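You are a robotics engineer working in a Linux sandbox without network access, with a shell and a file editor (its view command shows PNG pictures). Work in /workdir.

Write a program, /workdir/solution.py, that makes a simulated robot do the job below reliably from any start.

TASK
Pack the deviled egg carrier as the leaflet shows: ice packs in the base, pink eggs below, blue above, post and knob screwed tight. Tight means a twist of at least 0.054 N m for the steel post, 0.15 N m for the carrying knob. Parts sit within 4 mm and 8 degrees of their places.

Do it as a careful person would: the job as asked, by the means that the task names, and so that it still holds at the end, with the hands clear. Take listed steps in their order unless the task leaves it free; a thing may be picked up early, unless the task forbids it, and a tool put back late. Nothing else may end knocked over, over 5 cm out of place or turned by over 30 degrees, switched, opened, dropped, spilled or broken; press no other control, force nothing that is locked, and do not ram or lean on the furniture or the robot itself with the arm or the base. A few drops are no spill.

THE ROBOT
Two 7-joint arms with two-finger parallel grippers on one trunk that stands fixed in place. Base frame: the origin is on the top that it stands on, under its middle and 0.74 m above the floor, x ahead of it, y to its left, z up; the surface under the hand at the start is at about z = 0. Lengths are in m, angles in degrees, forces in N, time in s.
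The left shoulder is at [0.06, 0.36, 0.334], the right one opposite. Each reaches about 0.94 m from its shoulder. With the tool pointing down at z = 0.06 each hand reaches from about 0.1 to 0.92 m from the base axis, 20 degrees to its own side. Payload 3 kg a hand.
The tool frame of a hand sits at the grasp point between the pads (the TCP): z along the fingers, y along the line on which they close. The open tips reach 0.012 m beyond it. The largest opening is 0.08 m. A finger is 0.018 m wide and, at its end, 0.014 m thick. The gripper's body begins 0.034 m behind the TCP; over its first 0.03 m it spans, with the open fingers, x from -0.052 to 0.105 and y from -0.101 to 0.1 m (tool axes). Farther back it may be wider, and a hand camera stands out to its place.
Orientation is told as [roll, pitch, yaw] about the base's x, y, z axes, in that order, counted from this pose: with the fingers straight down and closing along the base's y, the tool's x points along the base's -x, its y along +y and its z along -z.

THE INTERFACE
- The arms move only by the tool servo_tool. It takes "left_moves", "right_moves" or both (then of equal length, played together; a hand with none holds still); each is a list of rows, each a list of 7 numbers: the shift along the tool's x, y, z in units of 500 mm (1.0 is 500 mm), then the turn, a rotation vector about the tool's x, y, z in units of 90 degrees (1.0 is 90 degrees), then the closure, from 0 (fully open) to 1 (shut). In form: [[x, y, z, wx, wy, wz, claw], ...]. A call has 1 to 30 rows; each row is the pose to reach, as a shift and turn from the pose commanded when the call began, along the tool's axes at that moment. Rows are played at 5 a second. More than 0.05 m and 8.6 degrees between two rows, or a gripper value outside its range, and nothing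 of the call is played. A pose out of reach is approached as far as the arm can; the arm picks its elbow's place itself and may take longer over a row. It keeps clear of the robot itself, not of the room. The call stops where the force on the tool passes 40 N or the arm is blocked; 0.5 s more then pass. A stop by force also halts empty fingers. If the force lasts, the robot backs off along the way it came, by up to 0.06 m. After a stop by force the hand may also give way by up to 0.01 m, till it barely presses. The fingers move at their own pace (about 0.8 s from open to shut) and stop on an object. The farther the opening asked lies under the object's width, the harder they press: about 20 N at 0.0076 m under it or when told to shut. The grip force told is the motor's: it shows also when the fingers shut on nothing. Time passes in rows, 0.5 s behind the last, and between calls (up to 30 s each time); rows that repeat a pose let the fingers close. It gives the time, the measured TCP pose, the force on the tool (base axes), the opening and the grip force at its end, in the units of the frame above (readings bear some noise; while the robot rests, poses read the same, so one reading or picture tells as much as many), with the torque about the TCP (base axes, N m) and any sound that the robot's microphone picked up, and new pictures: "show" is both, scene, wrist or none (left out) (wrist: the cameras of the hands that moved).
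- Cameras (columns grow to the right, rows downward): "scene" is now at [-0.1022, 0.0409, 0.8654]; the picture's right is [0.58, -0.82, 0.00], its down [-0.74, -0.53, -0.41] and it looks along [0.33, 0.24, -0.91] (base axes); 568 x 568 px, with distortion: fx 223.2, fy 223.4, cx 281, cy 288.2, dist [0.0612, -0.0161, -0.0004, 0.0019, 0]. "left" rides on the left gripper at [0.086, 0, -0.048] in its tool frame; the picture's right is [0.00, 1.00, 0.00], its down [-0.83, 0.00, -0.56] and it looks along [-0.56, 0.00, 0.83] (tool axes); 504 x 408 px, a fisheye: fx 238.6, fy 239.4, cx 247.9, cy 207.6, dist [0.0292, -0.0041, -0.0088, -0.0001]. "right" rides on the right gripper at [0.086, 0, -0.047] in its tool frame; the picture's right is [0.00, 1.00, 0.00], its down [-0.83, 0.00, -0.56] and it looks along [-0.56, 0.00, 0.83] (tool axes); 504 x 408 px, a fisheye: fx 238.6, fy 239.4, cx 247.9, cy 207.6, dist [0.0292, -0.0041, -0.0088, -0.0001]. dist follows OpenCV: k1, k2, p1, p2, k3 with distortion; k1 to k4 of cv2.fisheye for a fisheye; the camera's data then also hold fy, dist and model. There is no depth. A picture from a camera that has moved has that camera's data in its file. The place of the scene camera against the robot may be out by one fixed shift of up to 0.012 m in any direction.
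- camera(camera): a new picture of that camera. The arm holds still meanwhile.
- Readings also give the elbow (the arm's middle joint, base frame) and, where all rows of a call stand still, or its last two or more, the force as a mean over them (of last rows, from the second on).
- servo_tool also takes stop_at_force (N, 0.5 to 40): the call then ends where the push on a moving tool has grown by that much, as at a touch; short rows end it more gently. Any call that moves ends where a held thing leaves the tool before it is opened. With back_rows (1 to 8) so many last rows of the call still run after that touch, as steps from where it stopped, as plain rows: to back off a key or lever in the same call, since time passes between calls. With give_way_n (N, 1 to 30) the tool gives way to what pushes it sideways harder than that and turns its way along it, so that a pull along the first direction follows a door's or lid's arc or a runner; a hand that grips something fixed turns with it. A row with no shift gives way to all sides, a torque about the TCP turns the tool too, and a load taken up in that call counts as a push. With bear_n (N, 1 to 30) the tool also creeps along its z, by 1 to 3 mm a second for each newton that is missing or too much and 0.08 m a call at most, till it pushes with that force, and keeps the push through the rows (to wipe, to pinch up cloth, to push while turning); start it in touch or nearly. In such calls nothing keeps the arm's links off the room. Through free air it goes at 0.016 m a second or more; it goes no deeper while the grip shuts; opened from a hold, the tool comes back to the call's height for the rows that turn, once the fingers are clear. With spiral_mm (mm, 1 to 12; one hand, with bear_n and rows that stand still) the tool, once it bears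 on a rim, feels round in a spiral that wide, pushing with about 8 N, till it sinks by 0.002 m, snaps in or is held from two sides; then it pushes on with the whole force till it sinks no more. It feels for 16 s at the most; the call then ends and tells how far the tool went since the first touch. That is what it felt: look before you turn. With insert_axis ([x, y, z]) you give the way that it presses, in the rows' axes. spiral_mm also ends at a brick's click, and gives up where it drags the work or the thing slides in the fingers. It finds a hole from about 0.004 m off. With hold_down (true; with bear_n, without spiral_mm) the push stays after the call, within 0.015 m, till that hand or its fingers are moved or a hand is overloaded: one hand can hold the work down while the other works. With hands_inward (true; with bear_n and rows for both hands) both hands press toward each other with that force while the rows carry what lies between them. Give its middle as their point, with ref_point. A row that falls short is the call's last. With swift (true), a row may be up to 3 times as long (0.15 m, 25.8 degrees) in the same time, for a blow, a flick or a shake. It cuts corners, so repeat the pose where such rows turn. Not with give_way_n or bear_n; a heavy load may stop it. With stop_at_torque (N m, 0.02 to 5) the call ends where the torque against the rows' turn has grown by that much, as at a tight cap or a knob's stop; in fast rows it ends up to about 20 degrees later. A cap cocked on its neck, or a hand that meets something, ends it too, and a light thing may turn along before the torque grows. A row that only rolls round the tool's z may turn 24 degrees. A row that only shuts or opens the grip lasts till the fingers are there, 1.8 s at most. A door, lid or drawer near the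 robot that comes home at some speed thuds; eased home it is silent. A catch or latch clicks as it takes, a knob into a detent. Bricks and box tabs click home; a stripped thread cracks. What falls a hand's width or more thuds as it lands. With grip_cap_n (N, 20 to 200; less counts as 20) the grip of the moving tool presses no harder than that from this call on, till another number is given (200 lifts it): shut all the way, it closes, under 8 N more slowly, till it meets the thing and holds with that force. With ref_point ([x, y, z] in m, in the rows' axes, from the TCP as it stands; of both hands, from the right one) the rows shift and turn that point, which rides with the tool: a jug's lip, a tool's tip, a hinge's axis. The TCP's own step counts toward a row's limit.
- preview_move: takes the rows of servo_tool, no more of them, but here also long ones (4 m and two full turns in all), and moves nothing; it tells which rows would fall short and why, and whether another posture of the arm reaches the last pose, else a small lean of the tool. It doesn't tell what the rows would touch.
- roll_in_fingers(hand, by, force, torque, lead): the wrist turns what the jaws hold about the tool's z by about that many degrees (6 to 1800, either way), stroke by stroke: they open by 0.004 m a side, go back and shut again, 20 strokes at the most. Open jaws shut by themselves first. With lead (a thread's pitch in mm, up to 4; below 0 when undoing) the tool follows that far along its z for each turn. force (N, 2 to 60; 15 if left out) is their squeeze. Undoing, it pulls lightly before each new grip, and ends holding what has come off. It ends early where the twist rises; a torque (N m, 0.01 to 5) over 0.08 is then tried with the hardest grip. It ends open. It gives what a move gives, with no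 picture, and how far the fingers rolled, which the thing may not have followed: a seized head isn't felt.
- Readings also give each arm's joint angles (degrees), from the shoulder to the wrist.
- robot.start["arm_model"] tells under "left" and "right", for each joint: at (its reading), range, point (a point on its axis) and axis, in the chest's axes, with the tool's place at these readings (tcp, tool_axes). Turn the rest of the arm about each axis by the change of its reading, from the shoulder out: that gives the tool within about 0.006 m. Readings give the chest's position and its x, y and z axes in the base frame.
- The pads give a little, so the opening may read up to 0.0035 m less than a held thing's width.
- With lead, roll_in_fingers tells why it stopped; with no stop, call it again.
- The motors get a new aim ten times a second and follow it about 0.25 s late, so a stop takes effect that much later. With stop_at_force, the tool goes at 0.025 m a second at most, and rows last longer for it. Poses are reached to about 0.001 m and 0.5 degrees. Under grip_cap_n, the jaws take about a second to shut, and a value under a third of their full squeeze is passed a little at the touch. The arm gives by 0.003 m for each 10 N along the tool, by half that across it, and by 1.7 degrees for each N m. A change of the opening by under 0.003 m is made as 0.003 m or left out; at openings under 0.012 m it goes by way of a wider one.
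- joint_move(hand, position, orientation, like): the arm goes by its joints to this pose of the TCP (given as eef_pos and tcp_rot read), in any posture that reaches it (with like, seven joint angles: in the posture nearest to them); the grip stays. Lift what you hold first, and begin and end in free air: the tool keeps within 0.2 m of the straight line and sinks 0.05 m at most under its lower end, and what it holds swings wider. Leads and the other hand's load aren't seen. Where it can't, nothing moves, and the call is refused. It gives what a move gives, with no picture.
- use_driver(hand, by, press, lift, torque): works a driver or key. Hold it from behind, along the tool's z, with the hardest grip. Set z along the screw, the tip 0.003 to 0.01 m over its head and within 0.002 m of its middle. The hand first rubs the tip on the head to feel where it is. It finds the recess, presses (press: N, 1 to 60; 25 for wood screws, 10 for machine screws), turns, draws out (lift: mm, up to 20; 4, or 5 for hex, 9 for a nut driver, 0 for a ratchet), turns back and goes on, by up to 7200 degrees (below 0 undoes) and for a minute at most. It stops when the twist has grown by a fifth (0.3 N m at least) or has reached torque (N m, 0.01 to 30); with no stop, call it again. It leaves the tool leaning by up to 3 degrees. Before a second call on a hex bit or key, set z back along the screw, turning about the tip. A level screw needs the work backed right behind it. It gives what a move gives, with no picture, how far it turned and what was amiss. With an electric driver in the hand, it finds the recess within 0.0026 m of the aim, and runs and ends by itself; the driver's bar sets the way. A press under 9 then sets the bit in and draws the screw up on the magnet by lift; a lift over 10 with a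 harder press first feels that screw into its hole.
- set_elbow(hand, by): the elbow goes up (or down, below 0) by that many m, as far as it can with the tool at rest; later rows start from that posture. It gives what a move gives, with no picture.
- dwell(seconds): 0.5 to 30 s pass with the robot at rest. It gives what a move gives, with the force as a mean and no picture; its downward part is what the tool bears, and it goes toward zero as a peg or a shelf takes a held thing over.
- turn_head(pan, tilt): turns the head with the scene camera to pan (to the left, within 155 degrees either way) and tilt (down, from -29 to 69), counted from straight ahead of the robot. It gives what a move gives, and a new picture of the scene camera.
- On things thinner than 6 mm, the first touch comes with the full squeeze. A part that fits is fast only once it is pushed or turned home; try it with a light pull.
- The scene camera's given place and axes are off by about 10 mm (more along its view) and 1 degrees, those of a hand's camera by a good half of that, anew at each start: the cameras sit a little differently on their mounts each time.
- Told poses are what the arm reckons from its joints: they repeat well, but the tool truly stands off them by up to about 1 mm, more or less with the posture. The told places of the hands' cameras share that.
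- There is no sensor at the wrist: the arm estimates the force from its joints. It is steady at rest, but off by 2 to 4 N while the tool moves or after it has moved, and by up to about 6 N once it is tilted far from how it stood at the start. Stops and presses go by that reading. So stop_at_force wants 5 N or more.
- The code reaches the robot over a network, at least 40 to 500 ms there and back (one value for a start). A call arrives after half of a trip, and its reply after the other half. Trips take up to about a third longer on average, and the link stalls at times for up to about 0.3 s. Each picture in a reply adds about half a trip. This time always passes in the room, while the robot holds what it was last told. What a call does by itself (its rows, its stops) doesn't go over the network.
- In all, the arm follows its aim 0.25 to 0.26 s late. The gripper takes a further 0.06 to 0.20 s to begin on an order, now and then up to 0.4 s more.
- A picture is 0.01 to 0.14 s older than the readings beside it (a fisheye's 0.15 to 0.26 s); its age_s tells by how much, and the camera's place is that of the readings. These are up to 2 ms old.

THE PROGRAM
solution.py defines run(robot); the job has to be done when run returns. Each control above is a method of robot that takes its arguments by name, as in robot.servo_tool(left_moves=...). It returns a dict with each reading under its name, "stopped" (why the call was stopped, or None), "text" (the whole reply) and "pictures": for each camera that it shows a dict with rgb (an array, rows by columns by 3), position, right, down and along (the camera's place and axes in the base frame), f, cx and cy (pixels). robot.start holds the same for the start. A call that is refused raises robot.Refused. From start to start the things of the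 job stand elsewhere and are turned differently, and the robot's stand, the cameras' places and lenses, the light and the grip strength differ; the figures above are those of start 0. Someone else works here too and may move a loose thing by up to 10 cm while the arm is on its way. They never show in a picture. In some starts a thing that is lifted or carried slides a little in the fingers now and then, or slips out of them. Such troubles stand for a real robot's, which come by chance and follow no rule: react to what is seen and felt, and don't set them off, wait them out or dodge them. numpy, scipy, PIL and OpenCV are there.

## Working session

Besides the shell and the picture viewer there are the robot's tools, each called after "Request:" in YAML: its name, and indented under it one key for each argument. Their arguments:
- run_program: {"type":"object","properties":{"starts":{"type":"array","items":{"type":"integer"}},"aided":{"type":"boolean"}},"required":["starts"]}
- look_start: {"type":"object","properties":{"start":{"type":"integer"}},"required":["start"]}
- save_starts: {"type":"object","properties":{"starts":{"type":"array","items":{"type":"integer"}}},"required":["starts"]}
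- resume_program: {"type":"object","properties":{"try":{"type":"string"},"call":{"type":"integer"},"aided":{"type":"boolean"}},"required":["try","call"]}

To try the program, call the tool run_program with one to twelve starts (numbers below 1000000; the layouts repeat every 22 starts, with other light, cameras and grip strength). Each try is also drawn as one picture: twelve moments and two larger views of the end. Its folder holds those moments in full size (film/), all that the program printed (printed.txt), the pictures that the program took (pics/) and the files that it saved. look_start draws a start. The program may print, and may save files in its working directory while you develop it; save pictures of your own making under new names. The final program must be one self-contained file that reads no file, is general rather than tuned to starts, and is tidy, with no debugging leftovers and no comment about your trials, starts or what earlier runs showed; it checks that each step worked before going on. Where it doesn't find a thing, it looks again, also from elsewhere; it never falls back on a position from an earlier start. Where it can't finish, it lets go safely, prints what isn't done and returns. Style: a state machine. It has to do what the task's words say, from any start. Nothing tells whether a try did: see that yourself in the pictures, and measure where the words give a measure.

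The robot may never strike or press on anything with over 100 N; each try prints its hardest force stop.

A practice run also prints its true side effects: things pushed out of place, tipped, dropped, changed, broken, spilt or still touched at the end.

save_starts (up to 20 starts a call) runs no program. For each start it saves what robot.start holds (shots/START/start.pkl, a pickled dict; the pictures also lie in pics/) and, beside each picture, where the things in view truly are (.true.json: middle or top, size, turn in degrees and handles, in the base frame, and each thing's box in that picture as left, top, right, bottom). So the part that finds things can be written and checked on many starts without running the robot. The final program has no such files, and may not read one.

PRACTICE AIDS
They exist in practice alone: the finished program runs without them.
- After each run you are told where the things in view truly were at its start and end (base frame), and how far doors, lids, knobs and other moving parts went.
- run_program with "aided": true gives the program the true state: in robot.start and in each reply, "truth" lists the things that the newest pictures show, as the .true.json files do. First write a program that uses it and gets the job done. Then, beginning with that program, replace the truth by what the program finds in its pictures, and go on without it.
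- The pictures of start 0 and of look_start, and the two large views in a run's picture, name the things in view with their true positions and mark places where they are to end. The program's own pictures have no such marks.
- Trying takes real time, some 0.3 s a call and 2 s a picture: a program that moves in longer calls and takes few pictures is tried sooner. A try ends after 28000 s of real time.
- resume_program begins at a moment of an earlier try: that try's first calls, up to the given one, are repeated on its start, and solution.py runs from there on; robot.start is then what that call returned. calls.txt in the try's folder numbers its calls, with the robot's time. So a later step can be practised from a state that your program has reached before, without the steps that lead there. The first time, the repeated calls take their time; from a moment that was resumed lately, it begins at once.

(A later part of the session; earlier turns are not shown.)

```bash
cd /workdir; cat src/f_rig.py src/g_table.py src/i_steps.py
```

```text
# ---------------------------------------------------------------------------------------------------------------------
# The robot's controls
# ---------------------------------------------------------------------------------------------------------------------

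FULL_OPENING = .08
TOUCH = 7.
LIGHT_GRIP = .35
LEFT_THE_TOOL = 'left the tool'


class Trouble(Exception):
    """A step did not go as planned."""


class Setback(Trouble):
    """Trouble that leaves no doubt about where the things are."""


class Rig:
    """The robot's controls in terms of poses, and its latest readings."""

    def __init__(self, robot):
        self.robot, self.state = robot, dict(robot.start)
        self.cameras = {name: Camera() for name in HANDS + ('scene',)}
        self.asked = {hand: self.opening(hand) for hand in HANDS}
        self.mounts = {}
        for hand in HANDS:
            picture, frame = robot.start['pictures'][hand], np.eye(4)
            frame[:3] = np.array([picture[key] for key in ('right', 'down', 'along', 'position')]).T
            self.mounts[hand] = np.linalg.inv(self.tool(hand)) @ frame

    def call(self, name, **arguments):
        try:
            reply = getattr(self.robot, name)(**arguments)
        except self.robot.Refused as refusal:
            raise Setback(f'{name} was refused: {refusal}') from refusal
        self.state.update(reply)
        return reply

    def tool(self, hand):
        roll, pitch, yaw = self.state[hand + '_tcp_rot']
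        return pose(*self.state[hand + '_eef_pos'], yaw, pitch, roll) @ DOWN

    def joints(self, hand):
        return np.array(self.state[hand + '_joint angles'], float)

    def opening(self, hand):
        return float(self.state[hand + '_gripper_width'])

    def grip_force(self, hand):
        return float(self.state[hand + '_grip_force'])

    def pinching(self, hand):
        """Whether the fingers press on something. A light grip shows only in some of the readings."""
        for _ in range(6):
            if self.grip_force(hand) >= LIGHT_GRIP:
                return self.opening(hand) > .005
            self.call('dwell', seconds=.5)
        return False

    def move(self, hand, name, arguments):
        """Makes a move, and takes it up again if a light grip was mistaken for a lost one. Tells why it was stopped."""
        for _ in range(5):
            stopped = self.call(name, **arguments())['stopped']
            if not (stopped and LEFT_THE_TOOL in stopped and self.pinching(hand)):
                break
        return stopped

    def view_of(self, name, picture):
        parts = [TRUNK_BALLS]
        for hand in HANDS:
            if hand == name:
                parts += [arm_balls(hand, link_frames(hand, self.joints(hand)), (0, 1, 2, 3)),
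                          placed_balls(self.tool(hand), finger_balls(self.opening(hand))) - (0, 0, 0, .005)]
            else:
                parts.append(whole_arm(hand, self.joints(hand)))
        return View(picture, self.cameras[name], np.vstack(parts) + (0, 0, 0, .008))

    def look(self, name):
        return self.view_of(name, self.call('camera', camera=name)['pictures'][name])

    def aim(self, hand, target, heading, lean, distance):
        """The tool pose at which the hand's camera looks at a point."""
        tool = pose(yaw=heading) @ DOWN @ pose(pitch=lean)
        return shifted(tool, target - (tool @ self.mounts[hand] @ (0, 0, distance, 1))[:3])

    def swing(self, hand, goal, splits=3):
        """Goes straight in joint space, in pieces so short that the arm has no cause to seek a way of its own."""
        start = self.joints(hand)
        track = tool_at(hand, np.linspace(start, goal, 13))[:, :3, 3]
        bow = np.linalg.norm(track - np.linspace(track[0], track[-1], 13), axis=1).max()
        if not splits or (bow < .12 and track[:, 2].min() > track[[0, -1], 2].min() - .03):
            tool = tool_at(hand, goal) @ DOWN
            angles = Rotation.from_matrix(tool[:3, :3]).as_euler('xyz', True)
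            try:
                stopped = self.move(hand, 'joint_move', lambda: dict(
                    hand=hand, position=tool[:3, 3].tolist(), orientation=angles.tolist(), like=goal.tolist()))
            except Setback:
                if not splits:
                    raise
            else:
                if stopped:
                    raise Trouble(f'the {hand} arm was stopped on its way: {stopped}')
                return
        self.swing(hand, (start + goal) / 2, splits - 1)
        self.swing(hand, goal, splits - 1)

    def glide(self, hand, tool):
        """Goes a short way through free air, if it can in the posture that the arm has."""
        joints = nearest_posture(hand, tool, self.joints(hand), 45)
        if joints is not None:
            with contextlib.suppress(Setback):
                return self.swing(hand, joints, splits=0)
        self.slide(hand, [tool], stop_at_force=2 * TOUCH)

    def rows(self, hand, goals, step):
        start = last = self.tool(hand)
        rows = []
        for goal, length in zip(goals, np.broadcast_to(step, len(goals))):
            count = int(max(np.linalg.norm((goal - last)[:3, 3]) / length, turn_between(last, goal) / 7)) + 1
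            for move in np.linalg.inv(start) @ between(last, goal, np.arange(1, count + 1) / count):
                turn = Rotation.from_matrix(move[:3, :3]).as_rotvec()
                rows.append([*(move[:3, 3] / .5).tolist(), *(turn * 2 / np.pi).tolist(),
                             1 - self.asked[hand] / FULL_OPENING])
            last = goal
        return rows

    def slide(self, hand, goals, step=.015, **options):
        """Moves the tool straight from pose to pose, in rows of some length. Tells why it was stopped, if it was."""
        return self.move(hand, 'servo_tool', lambda: {hand + '_moves': self.rows(hand, goals, step), **options})

    def set_opening(self, hand, opening, **options):
        self.asked[hand] = float(np.clip(opening, 0, FULL_OPENING))
        self.call('servo_tool', **{hand + '_moves': self.rows(hand, [self.tool(hand)], 1.)}, **options)


# ---------------------------------------------------------------------------------------------------------------------
# What is known about the table
# ---------------------------------------------------------------------------------------------------------------------

STOCK = {BASE: 1, TRAY: 2, COVER: 1, PACK: 2, KNOB: 1, BOARD: 1, PINK: 4, BLUE: 4, BLOCK: 1}
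POST_IN_BLOCK = pose(z=.004)


@dataclass(eq=False)
class Thing:
    kind: Kind
    frame: np.ndarray
    home: bool = False  # whether it is known to sit right, or to be tight


class Table:
    """The walls, the things that lie loose, and the stack: the carrier's base with all that is packed on it."""

    def __init__(self, walls):
        self.walls = walls
        self.stands, self.clutter, self.loose, self.stack = [], [], [], []

    @property
    def base(self):
        return self.stack[0]

    @property
    def top(self):
        return [thing for thing in self.stack if thing.kind in (BASE, TRAY, COVER)][-1]

    def things(self, without=()):
        return [thing for thing in self.loose + self.stack if thing not in without]

    def lying(self, kind):
        return [thing for thing in self.loose if thing.kind is kind]

    def boxes(self, without=()):
        filled = [each for thing in self.things(without) for each in boxes_of(thing.kind, thing.frame)]
        return self.stands + self.clutter + filled

    def note(self, thing, frame, alone=False):
        """Takes note of a thing's new pose and gives the change. The stack moves as one, or from that part upward."""
        change = frame @ np.linalg.inv(thing.frame)
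        for each in self.stack[self.stack.index(thing) * alone:] if thing in self.stack else [thing]:
            each.frame = change @ each.frame
        return change

    def level_at(self, frame):
        """The height of what a small thing stands on: the board or the table."""
        boards = [boxes_of(BOARD, board.frame)[0] for board in self.lying(BOARD)]
        return max([0.] + [each[6] for each in boards if plan_distance(frame[:3, 3], np.array(each))[0] < 0])


def level(frame, height=None):
    return pose(frame[0, 3], frame[1, 3], frame[2, 3] if height is None else height, yaw_of(frame))


def hidden_by(things):
    """A test of which points a view cannot see for the things in front of them."""
    def hidden(view, points):
        lines = points[:, None] + np.linspace(0, 1, 50)[:, None] ** 1.5 * (view.place - points)[:, None]
        out = np.zeros(len(points), bool)
        for thing in things:
            own = carried(np.linalg.inv(thing.frame), lines)
            if np.linalg.norm(own, axis=-1).min() < .15:
                for half_x, half_y, top, corner in thing.kind.tiers:
                    inside = plan_distance(own, np.array([0, 0, 0, half_x, half_y, corner]))[0] < .002
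                    inside &= (own[..., 2] > -.002) & (own[..., 2] < top + .002)
                    out |= inside.any(1) & ~inside[:, 0]
        return out
    return hidden


def sighted(thing, views, table, doubt=FLAT, pivot=SAME, yaws=(0,)):
    """A thing's pose as some views show it, or None if it is not where it is thought to be, turned by one of some yaws.

    The doubt is counted along the axes of a pivot, which is a pose in the thing's frame.
    """
    back, hidden = np.linalg.inv(pivot), hidden_by(table.things([thing]))
    pieces = [(carried(back, points), look, roughness) for points, look, roughness in thing.kind.outlines]
    trials = [fit(pieces, thing.frame @ pose(yaw=yaw) @ pivot, views, doubt, hidden=hidden) for yaw in yaws]
    frame, agreement, count = max(trials, key=lambda trial: trial[1])
    return frame @ back if agreement > .35 and count > 10 else None


def find_stack(views, table):
    """Finds the partly packed carrier again by its topmost broad part, where it was or nearby. Tells if it did."""
    top = table.top
    was, middle = top.frame, top.frame[:3, 3]
    xs, ys = (np.arange(each - .25, each + .25, CELL) for each in middle[:2])
    guesses = [guess @ pose(yaw=yaw) for guess, _ in candidates(top.kind, views, xs, ys, 3, middle[2])
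               for yaw in (range(0, 180, 15) if top.kind is COVER else (0,))]
    best, most = was, .35
    for guess in [was] + guesses:
        table.note(top, pose(*guess[:3, 3], yaw_of(was) + wrapped(yaw_of(guess) - yaw_of(was), 180)))
        hidden = hidden_by([thing for thing in table.stack if thing is not top])
        frame, agreement, count = fit(top.kind.outlines, top.frame, views_of(views, guess), FLAT, hidden=hidden)
        if agreement > most and count > 30:
            best, most = frame, agreement + .1 * (guess is was)
    table.note(top, best)
    return best is not was


def find_astray(kind, views, table, floor):
    """Finds a thing that lies on the carrier at about some height without being packed. Tells if it did."""
    xs, ys = (np.arange(each - .09, each + .09, CELL) for each in table.base.frame[:2, 3])
    for guess, _ in candidates(kind, views, xs, ys, 6, floor):
        if not any(thing.kind is kind and np.linalg.norm((thing.frame - guess)[:3, 3]) < .025 for thing in table.things()):
            frame, agreement = pin_down(kind, guess, views, FREE / 2)
            if agreement > .45 and apart(frame, guess) < .015:
                table.loose.append(Thing(kind, frame))
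                return True
    return False


def settled(egg, views, table):
    """An egg's pose, set flat on what it stands on unless it clearly leans."""
    if tilt_of(egg.frame) > 14:
        return egg.frame
    return fit(egg.kind.outlines, level(egg.frame, table.level_at(egg.frame)), views_of(views, egg.frame), FLAT)[0]


def take_stock(views, table):
    """Finds all that is not yet packed, and what else is in the way. Gives the kinds of which some are missing."""
    xs, ys = np.arange(-.05, table.walls[0], CELL), np.arange(-.55, table.walls[1], CELL)
    table.stands, table.clutter, table.loose = find_stands(views, table.walls), [], []
    missing = [BASE] if table.stack and not find_stack(views, table) else []
    post_is_loose = not any(thing.kind is POST for thing in table.stack)
    for kind, count in STOCK.items():
        count -= sum(thing.kind is kind for thing in table.stack)
        taken = ROBOT_FEET + (table.stands if kind is BOARD else table.boxes(table.lying(BOARD)))
        found = [Thing(kind, frame) for frame in find(kind, views, xs, ys, count, taken)] if count else []
        for egg in found if kind in EGGS else ():
            egg.frame = settled(egg, views, table)
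        (table.stack if kind is BASE else table.loose).extend(found)
        if len(found) < count and (kind not in (BOARD, BLOCK) or post_is_loose):
            missing.append(kind)
    if post_is_loose:
        table.loose += [Thing(POST, block.frame @ POST_IN_BLOCK) for block in table.lying(BLOCK)]
    table.clutter = find_clutter(views, table.walls, ROBOT_FEET + table.boxes())
    return missing


# ---------------------------------------------------------------------------------------------------------------------
# The leaflet's steps, and where on the table to do them
# ---------------------------------------------------------------------------------------------------------------------

@dataclass(frozen=True, eq=False)
class Step:
    name: str
    kind: Kind
    guide: int          # the part of the stack, counted from the base, on which its seats are given
    seats: tuple        # the poses on that part at which it may be at home
    drop: np.ndarray    # its pose, from the seat, when it is let go
    rise: float         # from how far above that it is lowered
    slack: float        # how far short of that it may stop and still be let go


def egg_steps(kind, tray):
    return [Step(kind.name, kind, tray, (pose(x, y, .003),), pose(z=.003), .045, .004)
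            for x, y in itertools.product((.039, -.039), (.036, -.036))]


LOWER_TRAY, UPPER_TRAY, LID = 3, 9, 14
PACK_STEP = Step('ice pack', PACK, 0, (pose(0, .034, .006), pose(0, -.034, .006, 180)),
                 pose(0, .0018, .0039, roll=15), .05, .007)
STEPS = [PACK_STEP, PACK_STEP,
         Step('lower tray', TRAY, 0, (pose(z=.028),), SAME, .045, .009),
         *egg_steps(PINK, LOWER_TRAY),
         Step('post', POST, LOWER_TRAY, (pose(z=-.008),), pose(z=.004), .062, .012),
         Step('upper tray', TRAY, 0, (pose(z=.07),), pose(z=.002), .09, .064),
         *egg_steps(BLUE, UPPER_TRAY),
         Step('cover', COVER, 0, (pose(z=.024),), SAME, .135, .013),
         Step('knob', KNOB, LID, (pose(z=.107),), pose(z=.008), .035, .005)]


TOLERANCE = .004
# How far a part may be from its seat: sideways, in height, turned and tilted. Ice packs are pressed home later,
# and the upper tray is turned square later.
LEEWAY = {PACK: (.012, .016, 10, 30), TRAY: (TOLERANCE, TOLERANCE, 180, 4), COVER: (TOLERANCE, TOLERANCE, 8, 4),
          PINK: (TOLERANCE, TOLERANCE, 8, 8), BLUE: (TOLERANCE, TOLERANCE, 8, 8)}


def next_step(table):
    return STEPS[len(table.stack) - 1] if 0 < len(table.stack) <= len(STEPS) else None


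def free_seats(step, table):
    seats = [table.stack[step.guide].frame @ seat for seat in step.seats]
    return [seat for seat in seats if not any(thing.kind is PACK is step.kind and apart(thing.frame, seat) < .02 for thing in table.stack)]


def nearest_seat(thing, step, table):
    return min(free_seats(step, table), key=lambda seat: apart(seat, thing.frame))


def astray(thing, table):
    return apart(thing.frame, table.base.frame) < .07


def sits(thing, step, table, strict):
    """Whether a thing lies on its seat; if strict, with a quarter of the leeway to spare."""
    off = np.linalg.inv(nearest_seat(thing, step, table)) @ thing.frame
    errors = np.hypot(*off[:2, 3]), abs(off[2, 3]), abs(wrapped(yaw_of(off), 180)), tilt_of(off)
    return thing.kind in LEEWAY and bool(np.all(errors < np.multiply(LEEWAY[thing.kind], .75 if strict else 1)))


def goal_of(step, table):
    turns = [SAME, HALF_TURN] if step.kind.turns else [pose(yaw=yaw) for yaw in ALL_ROUND[::2]]
    return Goal([seat @ step.drop @ turn for seat in free_seats(step, table) for turn in turns], step.rise,
                table.stack[:1] if step.kind is PACK else (), step.kind is KNOB)


def room_at(frames, boxes):
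    """How far the carrier would stand from any of some boxes, at each of some poses."""
    points = carried(frames, table_grid(np.linspace(-.079, .079, 9), np.linspace(-.071, .071, 9)).reshape(-1, 3))
    return plan_distance(points[:, :, None], np.array(boxes))[0].min((1, 2))


def work_places(table):
    """Poses at which the arms can pack the carrier with the tool upright, once small things are cleared; best first."""
    base = table.base.frame
    places = table_grid(np.arange(.15, table.walls[0] - .25, .01), np.arange(-.2, table.walls[1] - .2, .01)).reshape(-1, 3)
    places = np.vstack([base[:3, 3], places[np.linalg.norm(places - base[:3, 3], axis=1) < .25]])
    frames = np.tile(pose(yaw=90 * round(yaw_of(base) / 90)), (len(places), 1, 1))
    frames[0], frames[1:, :3, 3] = base, places[1:]
    uneasy = np.array([unease(hand, places) for hand in HANDS])
    costs = np.linalg.norm(places - places[0], axis=1) + 40 * uneasy.min(0)
    costs[1:] += 1
    near = [each for each in table.clutter if np.hypot(*(each[:2] - base[:2, 3])) < .4]
    room = room_at(frames, ROBOT_FEET + table.stands + near)
    costs[room < np.where(np.arange(len(room)), .035, .025)] = np.inf
    for thing in table.loose:
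        room = room_at(frames, boxes_of(thing.kind, thing.frame))
        room[0] += .02
        if thing.kind in SMALL_PARTS:
            costs += (room < .006) * (3. if thing.kind is TRAY else .7) + 10 * (.025 - room).clip(0, .019)
        else:
            costs[room < (.004 if thing.kind is BOARD else .05)] = np.inf
        far = np.array([[np.linalg.norm((thing.frame[:3, 3] - SHOULDER[hand])[:2]) > .74] for hand in HANDS])
        costs += .5 * np.maximum(far, (uneasy / .06).clip(0, 1)).min(0)
    return [frames[i] for i in np.argsort(costs)[:30] if costs[i] < np.inf]


def making_room(planner, joints):
    """The next move that gets the base to a good place to work at, or None if there is nothing to gain.

    Things that lie on that place, or that the packed carrier would shut in, are set aside first.
    """
    table = planner.table
    for place in work_places(table)[::6]:
        room, moved = [carrier_box(place)], apart(place, table.base.frame) > 0
        for thing in [thing for thing in table.loose if thing.kind in SMALL_PARTS]:
            gap = room_at(place[None], boxes_of(thing.kind, thing.frame))[0]
            in_the_way = moved and gap < .006
            if in_the_way or (gap < .06 and easiest(planner.takes(thing, room))[1] > 3):
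                plan = planner.setting_aside(thing, place, joints)
                if plan:
                    return plan
                if in_the_way:
                    break
        else:
            if not moved:
                return None
            plan = planner.direct(table.base, Goal([place, place @ HALF_TURN], .045), planner.takes(table.base), joints)
            if plan:
                return plan
    return None


def next_move(planner, joints):
    """The next move of the job, and the step that it completes, if any."""
    table = planner.table
    step = next_step(table)
    strays = [thing for thing in table.lying(step.kind) if astray(thing, table)]
    goal = goal_of(step, table)
    plan = making_room(planner, joints) if len(table.stack) == LOWER_TRAY and not strays else None
    plan = plan or planner.toward(strays or table.lying(step.kind), goal, joints)
    if not plan and step.kind is PACK:
        plan = making_room(planner, joints)
    return plan, step if plan and plan.goal is goal else None
```

```bash
cd /workdir; cat src/j_work.py
```

```text
# ---------------------------------------------------------------------------------------------------------------------
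# Going about, looking and handling
# ---------------------------------------------------------------------------------------------------------------------

PARKING = {'left': (.42, .33, .6), 'right': (.42, -.5, .6)}
# The survey's views: x, share of the way across an arm's strip of the table, turn, lean and distance of the camera.
SURVEY = ((.2, 1, 0, 32, .4), (.42, 1, -70, 15, .36), (.36, .5, -150, 15, .4),
          (.2, 0, -60, 30, .38), (.42, 0, 70, 15, .36), (.5, .5, 0, 0, .36))
# Changes to a view that is out of reach, the least first: x, y, turn, lean, distance.
VIEW_CHANGES = np.array(sorted(itertools.product((0, .05, .1), (0, -.05, -.1), (0, 25, -25, 50, -50), (0, -12, 12), (0, .05)),
                               key=lambda change: np.abs(change) @ (20, 20, 1 / 25, 1 / 12, 20)))
EGG_SQUEEZES = (.003, .003, .004, .005)
SEATED = .0018
IN_HAND = np.array([.003, .0015, .003, .005, .06, .04])


class Worker:
    """The skills that the steps of the job are made of."""

    def __init__(self, robot):
        self.rig = Rig(robot)
        self.table = self.planner = None
        self.parked = {}
        self.plan = self.taken_at = None  # the move at hand, and where its thing was gripped while that is held
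        self.rounds = 0

    # Going about -----------------------------------------------------------------------------------------------------

    def free_space(self, hand, blanket=False):
        """The room for an empty hand. Under a blanket, all of the table counts as taken."""
        walls = self.table.walls
        boxes = [box(pose(.45, .3), .35, 1.2, .14), box(pose(walls[0] - .1, .3), .1, 1.2, .14, slope=STAND_SLOPE)]
        return Space(hand, walls, self.table.boxes() + (boxes if blanket or not self.table.stack else []),
                     self.rig.joints(OTHER[hand]), self.rig.opening(hand))

    def loaded_space(self):
        plan = self.plan
        return self.planner.loaded_space(plan.hand, plan.thing, np.linalg.inv(plan.grip.tool), plan.grip.width)

    def travel(self, hand, joints, space):
        if np.abs(self.rig.joints(hand) - joints).max() < 2:
            return
        way = space.route(self.rig.joints(hand), joints, tries=500)
        if way is None:
            raise Setback(f'the {hand} arm finds no free way')
        for stop in way:
            self.rig.swing(hand, stop)

    def park(self, hand):
        if np.abs(self.rig.joints(hand) - self.parked[hand]).max() > 8:
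            self.travel(hand, self.parked[hand], self.free_space(hand))

    def reach(self, hand, joints, opening):
        self.park(OTHER[hand])
        if abs(self.rig.opening(hand) - opening) > .002:
            self.rig.set_opening(hand, opening)
        self.travel(hand, joints, self.free_space(hand))

    # Looking ---------------------------------------------------------------------------------------------------------

    def view_from(self, space, target, heading, lean, distance, changes=VIEW_CHANGES):
        """A view of a point from about that side, in a list; or none if the arm does not get there."""
        rig, hand = self.rig, space.hand
        for dx, dy, more_turn, more_lean, farther in changes:
            tool = rig.aim(hand, target + (dx, dy, 0), heading + more_turn, lean + more_lean, distance + farther)
            options = space.free_postures(tool, .01) if space.tool_gap(tool[None])[0] > .01 else []
            options = [joints for joints in options if strain(joints) < 1.6]
            if options:
                with contextlib.suppress(Setback):
                    self.travel(hand, min(options, key=lambda each: strain(each) + np.abs(each - rig.joints(hand)).max() / 200), space)
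                    return [rig.look(hand)]
        return []

    def look_round(self):
        """Views of the whole table from above. Each round takes them from other sides."""
        views, (shift, swerve) = [], ((0, 0), (-.05, 60), (.05, -60))[self.rounds % 3]
        self.rounds += 1
        for hand, near, far, side in (('left', .2, self.table.walls[1] - .22, 1), ('right', .1, -.24, -1)):
            self.park(OTHER[hand])
            space = self.free_space(hand, blanket=True)
            for x, share, turn, lean, distance in SURVEY:
                target = np.array([x + shift, near + share * (far - near), 0])
                heading = np.degrees(np.arctan2(*(target - SHOULDER[hand])[1::-1])) + side * turn + swerve
                views += self.view_from(space, target, heading, lean, distance)
        return views

    def circle(self, hand, frame, lean=-18, distance=.3, count=2):
        """Close views of a box-like thing from beyond its corners, opposite ones first."""
        self.park(OTHER[hand])
        if self.rig.opening(hand) < .06:
            self.rig.set_opening(hand, .07)
        space, views = self.free_space(hand), []
        facing = yaw_of(self.rig.tool(hand) @ DOWN)
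        heading = facing + wrapped(yaw_of(frame) + 45 - facing, 90)
        changes = VIEW_CHANGES[~VIEW_CHANGES[:, :2].any(1)] * (1, 1, .4, .6, 1)
        for turn in (0, 180, 90, 270):
            if len(views) < count:
                views += self.view_from(space, frame[:3, 3] + (0, 0, .03), heading + turn, lean, distance, changes)
        return views

    def look_for(self, thing, views, doubt=FLAT, yaws=(0,)):
        """Takes note of where some views show a thing, and gives the change from where it was thought to be."""
        frame = sighted(thing, views, self.table, doubt, yaws=yaws)
        if frame is None:
            raise Trouble(f'the {thing.kind.name} is not where it was')
        return self.table.note(thing, frame)

    def in_hand(self, view):
        """The held thing's pose in the tool's frame as a view shows it, or None.

        The camera tells a height less well than the arm did at the grip, so only a clear slip along it counts.
        """
        plan, tool = self.plan, self.rig.tool(self.plan.hand)
        self.table.note(plan.thing, tool @ np.linalg.inv(plan.grip.tool))
        pivot = pose(*plan.grip.tool[:3, 3], yaw_of(plan.grip.tool @ pose(yaw=90)) - 90)
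        doubt = IN_HAND * (1, 1, 1, 1, 1, 1 if plan.thing.kind.turns else .001)
        held = sighted(plan.thing, [view], self.table, doubt, pivot)
        if held is not None and abs((np.linalg.inv(plan.thing.frame @ pivot) @ held @ pivot)[2, 3]) < .005:
            held = sighted(plan.thing, [view], self.table, doubt * (1, 1, .1, 1, 1, 1), pivot)
        return None if held is None else np.linalg.inv(tool) @ held

    # Handling --------------------------------------------------------------------------------------------------------

    def feel_to(self, hand, tool):
        """Moves the tool to a pose or till it touches something, and gives how far it stayed from that pose.

        The arm's own friction can pass for a touch, so a stop only counts once a further try gets no nearer.
        """
        left = np.linalg.norm((self.rig.tool(hand) - tool)[:3, 3])
        for attempt in range(4):
            near = between(tool, self.rig.tool(hand), [min(1., .006 / max(left, 1e-6))])[0]
            stopped = self.rig.slide(hand, [near, tool], step=(.015, .0021), stop_at_force=TOUCH)
            left, before = np.linalg.norm((self.rig.tool(hand) - tool)[:3, 3]), left
            if not stopped or left < .004 or (attempt and left > before - .001):
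                break
        return left

    def approach(self, hand, tool):
        self.rig.glide(hand, tool @ pose(z=-.035))
        if self.feel_to(hand, tool) > .004:
            raise (Trouble if self.rig.state['stopped'] else Setback)('the fingers did not get down to the grip')

    def grip(self, hand, thing, width):
        """Closes the fingers: firmly on a hard thing, and on an egg only till they press lightly."""
        if thing.kind in EGGS:
            held = any(self.pinch(hand, width - squeeze) for squeeze in EGG_SQUEEZES)
        else:
            self.rig.set_opening(hand, 0.)
            held = abs(self.rig.opening(hand) - width) < .004
        if not held:
            raise Trouble(f'the fingers did not close on the {thing.kind.name}')

    def pinch(self, hand, opening):
        """Closes the fingers in one go from free air, since small steps overshoot. Tells if they press on something."""
        rig = self.rig
        if rig.opening(hand) < opening + .008:
            rig.set_opening(hand, opening + .013)
        rig.set_opening(hand, opening)
        for _ in range(4):
            rig.call('dwell', seconds=.5)
            if rig.opening(hand) > opening - .003:
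                break
        rig.asked[hand] = min(opening, rig.opening(hand) + .0005)
        return rig.opening(hand) < opening + .0008 and rig.pinching(hand)

    def check_hold(self):
        rig, plan = self.rig, self.plan
        if plan.thing.kind in EGGS:
            held = rig.pinching(plan.hand) or self.in_hand(rig.look(plan.hand)) is not None
        else:
            held = abs(rig.opening(plan.hand) - plan.grip.width) < .004
        if not held:
            self.taken_at = None
            raise Trouble(f'the {plan.thing.kind.name} has slipped out of the fingers')

    def lift(self, height):
        top = shifted(self.rig.tool(self.plan.hand), (0, 0, height))
        for _ in range(2):
            stopped = self.rig.slide(self.plan.hand, [top], step=.01)
            self.check_hold()
            if not stopped:
                return
        raise Trouble(f'the lift was stopped: {stopped}')

    def lower(self, tool, rise, slack):
        """Lowers the held thing till the tool is at a pose, feeling round for the way in if it catches on an edge."""
        rig, hand, thing = self.rig, self.plan.hand, self.plan.thing
        fitted = thing.kind not in (*EGGS, PACK)
        rig.slide(hand, [shifted(tool, (0, 0, rise))])
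        ring = [radius * np.array([np.cos(turn), np.sin(turn), 0]) for radius, phase in ((.0011, 0), (.0022, 30))
                for turn in np.radians(np.array([0, 180, 60, 240, 120, 300]) + phase)]
        for offset in [np.zeros(3)] + ring * fitted:
            if offset.any():
                height = rig.tool(hand)[2, 3] - tool[2, 3] + .004
                rig.slide(hand, [shifted(rig.tool(hand), (0, 0, .004)), shifted(tool, offset + (0, 0, height))])
            self.feel_to(hand, shifted(tool, offset - (0, 0, .003 * fitted)))
            if rig.tool(hand)[2, 3] - tool[2, 3] < slack:
                return
            self.check_hold()
        raise Trouble(f'the {thing.kind.name} does not go down into its place')

    def work_in(self, hand, height, twist):
        """Bears down lightly and circles, so that a part that has caught on an edge drops. Tells if the tool is down."""
        rig, middle = self.rig, self.rig.tool(hand)
        for radius in (.002, .0035, .005):
            middle[2, 3] = rig.tool(hand)[2, 3]
            rounds = [shifted(middle, radius * np.array([np.cos(turn), np.sin(turn), 0]))
                      for turn in np.linspace(0, 6 * np.pi, 25)]
            for tool, swing in zip(rounds, np.sin(np.linspace(0, 4 * np.pi, 25)) * twist * radius / .002):
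                tool[:3, :3] = pose(yaw=swing)[:3, :3] @ tool[:3, :3]
            rig.slide(hand, rounds + [middle] * 3, bear_n=3, insert_axis=(-middle[2, :3]).tolist())
            if rig.tool(hand)[2, 3] - height < SEATED:
                return True
        return False

    def turn(self, hand, degrees, **options):
        """Turns what the fingers hold clockwise about the tool's axis."""
        self.rig.slide(hand, [self.rig.tool(hand) @ pose(yaw=degrees)], **options)

    def let_go(self, hand, opening):
        self.rig.set_opening(hand, opening)
        self.taken_at = None
        tool = self.rig.tool(hand)
        self.rig.slide(hand, [tool @ pose(z=-.03)], step=.01)
        self.rig.glide(hand, tool @ pose(z=-HOVER))

    def put_back(self):
        """Sets the held thing down where it was taken."""
        rig, plan, tool = self.rig, self.plan, self.taken_at
        hand, handling = plan.hand, HANDLING[plan.thing.kind]
        self.check_hold()
        for landing in (plan.put, plan.take):
            here, clear = rig.tool(hand), tool_at(hand, landing.raised)
            if apart(here, clear) < .02 and here[2, 3] < clear[2, 3] - .005:
                rig.slide(hand, [shifted(here, (0, 0, clear[2, 3] - here[2, 3]))], step=.01)
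        self.travel(hand, plan.take.raised, self.loaded_space())
        rig.slide(hand, [shifted(tool, (0, 0, handling.rise))])
        self.feel_to(hand, tool)
        self.table.note(plan.thing, tool @ np.linalg.inv(plan.grip.tool))
        self.let_go(hand, plan.grip.width + handling.release)

    def draw_back(self):
        """Opens and raises a hand that is down among the things."""
        rig = self.rig
        for hand in HANDS:
            if self.free_space(hand).tool_gap(rig.tool(hand)[None])[0] < TRAVEL_MARGIN:
                rig.set_opening(hand, rig.opening(hand) + .01)
                rig.slide(hand, [rig.tool(hand) @ pose(z=-.04)], stop_at_force=2 * TOUCH)
```

```bash
cd /workdir; cat src/k_job.py
```

```text
# ---------------------------------------------------------------------------------------------------------------------
# The state machine
# ---------------------------------------------------------------------------------------------------------------------

TRIES = 7
MOVES = 24
FINGER_TIP = .012
THREAD_PITCH_MM = 1.25
SQUARE = 1.5
SKEWS = (0, 7, -7, 14, -14)


@dataclass(frozen=True)
class Thread:
    turns: int    # full turns after which it must have come home
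    stop: float   # the twist in N m at which the running-in ends
    extra: float  # the further turn that makes it tight


THREADS = {POST: Thread(8, .1, 30), KNOB: Thread(12, .2, 60)}


class Packer(Worker):
    """Each state is a method that returns the next state. Trouble in any of them leads to a recovery."""

    def __init__(self, robot):
        super().__init__(robot)
        self.step = None
        self.tuned = False
        self.failures = self.moves = 0  # since the job last got on

    def run(self):
        state = self.get_bearings
        while state:
            try:
                state = state()
            except Trouble as trouble:
                self.say(f'trouble in {state.__name__}: {trouble}')
                state = self.after_trouble(state, trouble)

    def after_trouble(self, state, trouble):
        self.failures += 1
        if state in (self.take, self.put):
            self.planner.shunned.append((self.plan.hand, (self.plan.take if state == self.take else self.plan.put).tool))
        if state == self.give_up:
            return None
        if self.failures >= TRIES or not self.planner:
            return self.give_up
        return self.retry if isinstance(trouble, Setback) and self.tuned and self.failures % 2 else self.recover

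    def say(self, words):
        print(f'{self.rig.state["time"]:5.0f} s  {words}')

    def got_on(self, words):
        self.say(words)
        self.failures = self.moves = 0
        self.planner.shunned.clear()

    def pack(self, thing, step):
        seat = nearest_seat(thing, step, self.table)
        skew = wrapped(yaw_of(thing.frame) - yaw_of(seat), 180) if len(self.table.stack) == UPPER_TRAY else 0
        thing.frame = seat @ pose(yaw=skew)
        self.table.loose.remove(thing)
        self.table.stack.append(thing)
        self.got_on(f'{step.name} is in place')

    # Finding ---------------------------------------------------------------------------------------------------------

    def get_bearings(self):
        """Finds the walls, before any arm moves."""
        rig = self.rig
        views = [rig.view_of(hand, rig.state['pictures'][hand]) for hand in HANDS]
        for pan in (None, 35, 0, 65):
            if pan is not None:
                views.append(rig.view_of('scene', rig.call('turn_head', pan=pan, tilt=60)['pictures']['scene']))
            learn_wood(views)
            walls = find_walls(views)
            if walls is not None:
                break
        else:
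            raise Trouble('the walls are not to be seen')
        self.table = Table(walls - .012)
        for hand in HANDS:
            self.parked[hand] = Space(hand, self.table.walls, []).free_postures(pose(*PARKING[hand]) @ DOWN, .01)[0]
        self.planner = Planner(self.table, self.parked)
        return self.survey

    def survey(self):
        """Looks over the table with both hand cameras, and again from other sides while a part is missing."""
        table, views = self.table, []
        for _ in range(2):
            views += self.look_round()
            if not self.tuned:
                self.tune(views)
            missing, step = take_stock(views, table), next_step(table)
            if step and step.kind in missing and BASE not in missing:
                missing = [] if find_astray(step.kind, views, table, free_seats(step, table)[0][2, 3]) else missing
            if not missing:
                break
            self.say('not found: ' + ', '.join(kind.name for kind in missing))
        if BASE in missing:
            raise Trouble('the base is not to be found')
        return self.choose

    def tune(self, views):
        """Learns how the hand cameras sit: from the survey's views, then also from close ones of base and trays."""
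        table = self.table
        calibrate(views, shared_details(views))
        learn_wood(views)
        walls = find_walls(views)
        table.walls = table.walls if walls is None else walls
        take_stock(views, table)
        if table.stack:
            things = [table.base, *table.lying(TRAY)]
            for hand in HANDS[::-1]:
                nearest = min(things, key=lambda thing: abs(np.hypot(*(thing.frame[:3, 3] - SHOULDER[hand])[:2]) - .45))
                views = views + self.circle(hand, nearest.frame, lean=0, distance=.22, count=3)
            calibrate(views, shared_details(views), things)
            self.tuned = True

    def choose(self):
        """Picks what is to be done next."""
        table, step = self.table, next_step(self.table)
        self.moves += 1
        if self.moves > MOVES:
            return self.give_up
        if table.stack[-1].kind in THREADS and not table.stack[-1].home:
            return self.screw
        if not step:
            return self.finish
        for thing in table.lying(step.kind):
            if sits(thing, step, table, strict=self.failures < 2):
                self.pack(thing, step)
                return self.choose
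        if step.kind is COVER and not table.stack[UPPER_TRAY].home:
            return self.square_up
        self.plan, self.step = next_move(self.planner, {hand: self.rig.joints(hand) for hand in HANDS})
        if self.plan is None:
            raise Trouble(f'no way is found to bring the {step.name} to its place')
        if self.step and step.kind is TRAY and any(thing.kind is PACK and not thing.home for thing in table.stack):
            return self.press
        return self.take

    # Moving a thing --------------------------------------------------------------------------------------------------

    def take(self):
        """Looks at the thing from close by, then grips and lifts it."""
        rig, table, plan = self.rig, self.table, self.plan
        hand, thing, handling = plan.hand, plan.thing, HANDLING[plan.thing.kind]
        self.reach(hand, plan.take.hover, plan.grip.width + handling.play)
        seen = min(table.lying(BLOCK), key=lambda block: apart(block.frame, thing.frame)) if thing.kind is POST else thing
        change = self.look_for(seen, [rig.look(hand)], FLAT if tilt_of(seen.frame) < 1 else FREE / 4)
        if seen is not thing:
            table.note(thing, change @ thing.frame)
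        tool = change @ plan.take.tool
        if apart(tool, plan.take.tool) > .006 or turn_between(tool, plan.take.tool) > 12:
            return self.choose
        self.approach(hand, tool)
        self.grip(hand, thing, plan.grip.width)
        self.taken_at = tool
        self.lift(self.step.rise if self.step and astray(thing, table) else handling.rise)
        return self.put

    def put(self):
        """Carries the thing to its goal, aims by one picture of both, lowers it and lets go."""
        rig, table, plan, step = self.rig, self.table, self.plan, self.step
        hand, thing, space = plan.hand, plan.thing, self.loaded_space()
        self.travel(hand, self.viewpoint(space), space)
        self.check_hold()
        view, planned = rig.look(hand), np.linalg.inv(plan.grip.tool)
        in_tool, aim = self.in_hand(view), plan.put.tool @ planned
        if step:
            aim = self.look_for_guide(view) @ aim
        self.travel(hand, plan.put.raised, space)
        tool = aim @ np.linalg.inv(planned if in_tool is None else in_tool)
        self.lower(tool, plan.goal.rise, step.slack if step else .006)
        if step and step.kind in (TRAY, COVER) and len(table.stack) != UPPER_TRAY:
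            self.work_in(hand, tool[2, 3], 1.5)
        if step and step.kind is KNOB:
            self.turn(hand, 90, bear_n=5)
        table.note(thing, aim)
        self.let_go(hand, plan.grip.width + HANDLING[thing.kind].release)
        if step:
            return self.check
        table.note(thing, level(aim, 0.))
        self.look_for(thing, [rig.look(hand)])
        self.say(f'{thing.kind.name} is set down elsewhere')
        return self.choose

    def viewpoint(self, space):
        """The posture from which the hand's camera sees the goal: over it, or drawn back if the load would hide it."""
        plan = self.plan
        if self.step and plan.thing.kind in (TRAY, COVER):
            over = tool_at(plan.hand, plan.put.raised)
            for back, up in itertools.product((.11, .08, .05), (.02, .06)):
                tool = shifted(over, pose(yaw=yaw_of(over))[:3, :3] @ (-back, 0, up))
                joints = nearest_posture(plan.hand, tool, plan.put.raised)
                if joints is not None and space.gap(joints) > .01:
                    return joints
        return plan.put.raised

    def look_for_guide(self, view):
        """How the part that the held thing goes on has moved. A view past a broad load only half counts."""
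        guide = self.table.stack[self.step.guide]
        was = guide.frame
        if self.step.kind is COVER and sighted(guide, [view], self.table) is None:
            return SAME
        self.look_for(guide, [view])
        if self.step.kind in (TRAY, COVER) and apart(was, guide.frame) < .004 and turn_between(was, guide.frame) < 2.5:
            self.table.note(guide, between(was, guide.frame, [.5])[0])
        return guide.frame @ np.linalg.inv(was)

    def check(self):
        """Looks whether the thing that was let go sits in its place: a broad or doubtful one from further sides too."""
        table, step, thing, hand = self.table, self.step, self.plan.thing, self.plan.hand
        if thing.kind in THREADS:
            self.pack(thing, step)
            return self.choose
        views = [self.rig.look(hand)]
        if thing.kind in (TRAY, COVER) or not (self.look_at_seat(views) and sits(thing, step, table, strict=True)):
            if not self.look_at_seat(views + self.circle(hand, table.base.frame, *(5, .22) * (thing.kind in EGGS))):
                raise Trouble(f'the {step.name} is not seen in its place')
        if not sits(thing, step, table, strict=self.failures < 2):
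            raise Setback(f'the {step.name} does not sit right')
        return self.choose

    def look_at_seat(self, views):
        """Takes note of how the thing that was let go lies on the carrier. Tells if it is seen."""
        table, step, thing = self.table, self.step, self.plan.thing
        thing.frame = nearest_seat(thing, step, table)
        thing.frame = self.look_for(table.stack[step.guide], views) @ thing.frame
        seen = sighted(thing, views, table, FREE / 4, yaws=SKEWS if thing.kind is TRAY else (0,))
        if seen is not None:
            thing.frame = seen
        return seen is not None

    # Work on the carrier ---------------------------------------------------------------------------------------------

    def press(self):
        """Feels with shut fingers whether an ice pack is down between its brackets, and works it in."""
        pack = next(thing for thing in self.table.stack if thing.kind is PACK and not thing.home)
        hand, landing = self.planner.upright_over(pack, PACK.tiers[0][2] + FINGER_TIP, 0.)
        self.reach(hand, landing.hover, 0.)
        tool = self.look_for(self.table.base, [self.rig.look(hand)]) @ landing.tool
        self.rig.glide(hand, tool @ pose(z=-.025))
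        self.feel_to(hand, tool @ pose(z=.002))
        pack.home = self.work_in(hand, tool[2, 3], 0.)
        self.let_go(hand, 0.)
        if not pack.home:
            raise Setback('an ice pack stays caught on an edge')
        return self.choose

    def square_up(self):
        """Looks how the upper tray lies over the base, and turns it square so that the cover goes over both."""
        table, tray, grip = self.table, self.table.stack[UPPER_TRAY], HANDLING[TRAY].grips[0]
        opening = grip.width + HANDLING[TRAY].release
        hand, landing = self.planner.upright_over(tray, grip.tool[2, 3] + .004, opening)
        views = self.circle(hand, table.base.frame)
        change = self.look_for(table.base, views, yaws=SKEWS[:3])
        seen = sighted(tray, views, table, yaws=SKEWS)
        if seen is None:
            raise Trouble('the upper tray is not seen')
        table.note(tray, pose(*tray.frame[:3, 3], yaw_of(seen)), alone=True)
        skew = wrapped(yaw_of(seen) - yaw_of(table.base.frame), 180)
        tray.home = abs(skew) < SQUARE * (1 + self.moves / 6)
        if not tray.home:
            self.reach(hand, landing.hover, opening)
            self.approach(hand, change @ landing.tool)
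            self.grip(hand, tray, grip.width)
            self.turn(hand, skew)
            self.let_go(hand, opening)
            table.note(tray, tray.frame @ pose(yaw=-skew), alone=True)
        return self.choose

    def screw(self):
        """Runs the post or the knob in till it stops at once when tried again, then turns it tight."""
        rig, table, thing = self.rig, self.table, self.table.stack[-1]
        thread, handling = THREADS[thing.kind], HANDLING[thing.kind]
        grip = handling.grips[0]
        opening = grip.width + handling.play
        hand, landing = self.planner.upright_over(thing, grip.tool[2, 3] + .004, opening)
        self.reach(hand, landing.hover, opening)
        guide = table.stack[STEPS[len(table.stack) - 2].guide]
        tool = self.look_for(guide, [rig.look(hand)]) @ landing.tool
        self.approach(hand, tool)
        rig.set_opening(hand, 0.)
        if abs(rig.opening(hand) - grip.width) > .004:
            table.stack.remove(thing)
            raise Trouble(f'the {thing.kind.name} does not stand on its thread')
        turned = 0.
        while turned < 360 * thread.turns:
            reply = rig.call('roll_in_fingers', hand=hand, by=720, force=15, torque=thread.stop, lead=THREAD_PITCH_MM)
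            turned += max(reply['fingers rolled'], 90)
            tool[:3, 3] = rig.tool(hand)[:3, 3]
            rig.set_opening(hand, opening)
            rig.swing(hand, nearest_posture(hand, tool, landing.hover, 180))
            if reply['stopped'] and reply['fingers rolled'] < 30:
                break
        else:
            raise Trouble(f'the {thing.kind.name} does not come home')
        self.grip(hand, thing, grip.width)
        self.turn(hand, thread.extra, bear_n=8)
        self.let_go(hand, opening)
        thing.home = True
        self.got_on(f'{thing.kind.name} is tight')
        self.look_for(guide, [rig.look(hand)], yaws=SKEWS)
        return self.choose

    # Ending ----------------------------------------------------------------------------------------------------------

    def finish(self):
        """Looks whether the knob has come down on the cover, and takes the hands away."""
        table, knob = self.table, self.table.stack[-1]
        views = self.circle(min(HANDS, key=lambda hand: self.rig.tool(hand)[2, 3]), table.base.frame)
        self.look_for(table.base, views, yaws=SKEWS)
        seen = sighted(knob, views, table, FREE / 4)
        if seen is None or seen[2, 3] > knob.frame[2, 3] + TOLERANCE:
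            knob.home = False
            raise Setback('the knob is not seen down on the cover')
        for hand in HANDS:
            self.park(hand)
        self.say('the carrier is packed')

    def retry(self):
        """Puts back what is held and draws the hands clear."""
        if self.taken_at is not None:
            self.put_back()
        self.draw_back()
        return self.choose

    def recover(self):
        """The same, but then looks at the table afresh."""
        self.retry()
        for tray in self.table.stack[UPPER_TRAY:UPPER_TRAY + 1]:
            tray.home = False
        return self.survey

    def give_up(self):
        stack = self.table.stack if self.table else []
        undone = [f'tightening the {thing.kind.name}' for thing in stack if thing.kind in THREADS and not thing.home]
        self.say('not done: ' + ', '.join(undone + [step.name for step in STEPS[max(len(stack) - 1, 0):]]))
        if self.planner:
            self.retry()
            for hand in HANDS:
                self.park(hand)


def run(robot):
    Packer(robot).run()
```

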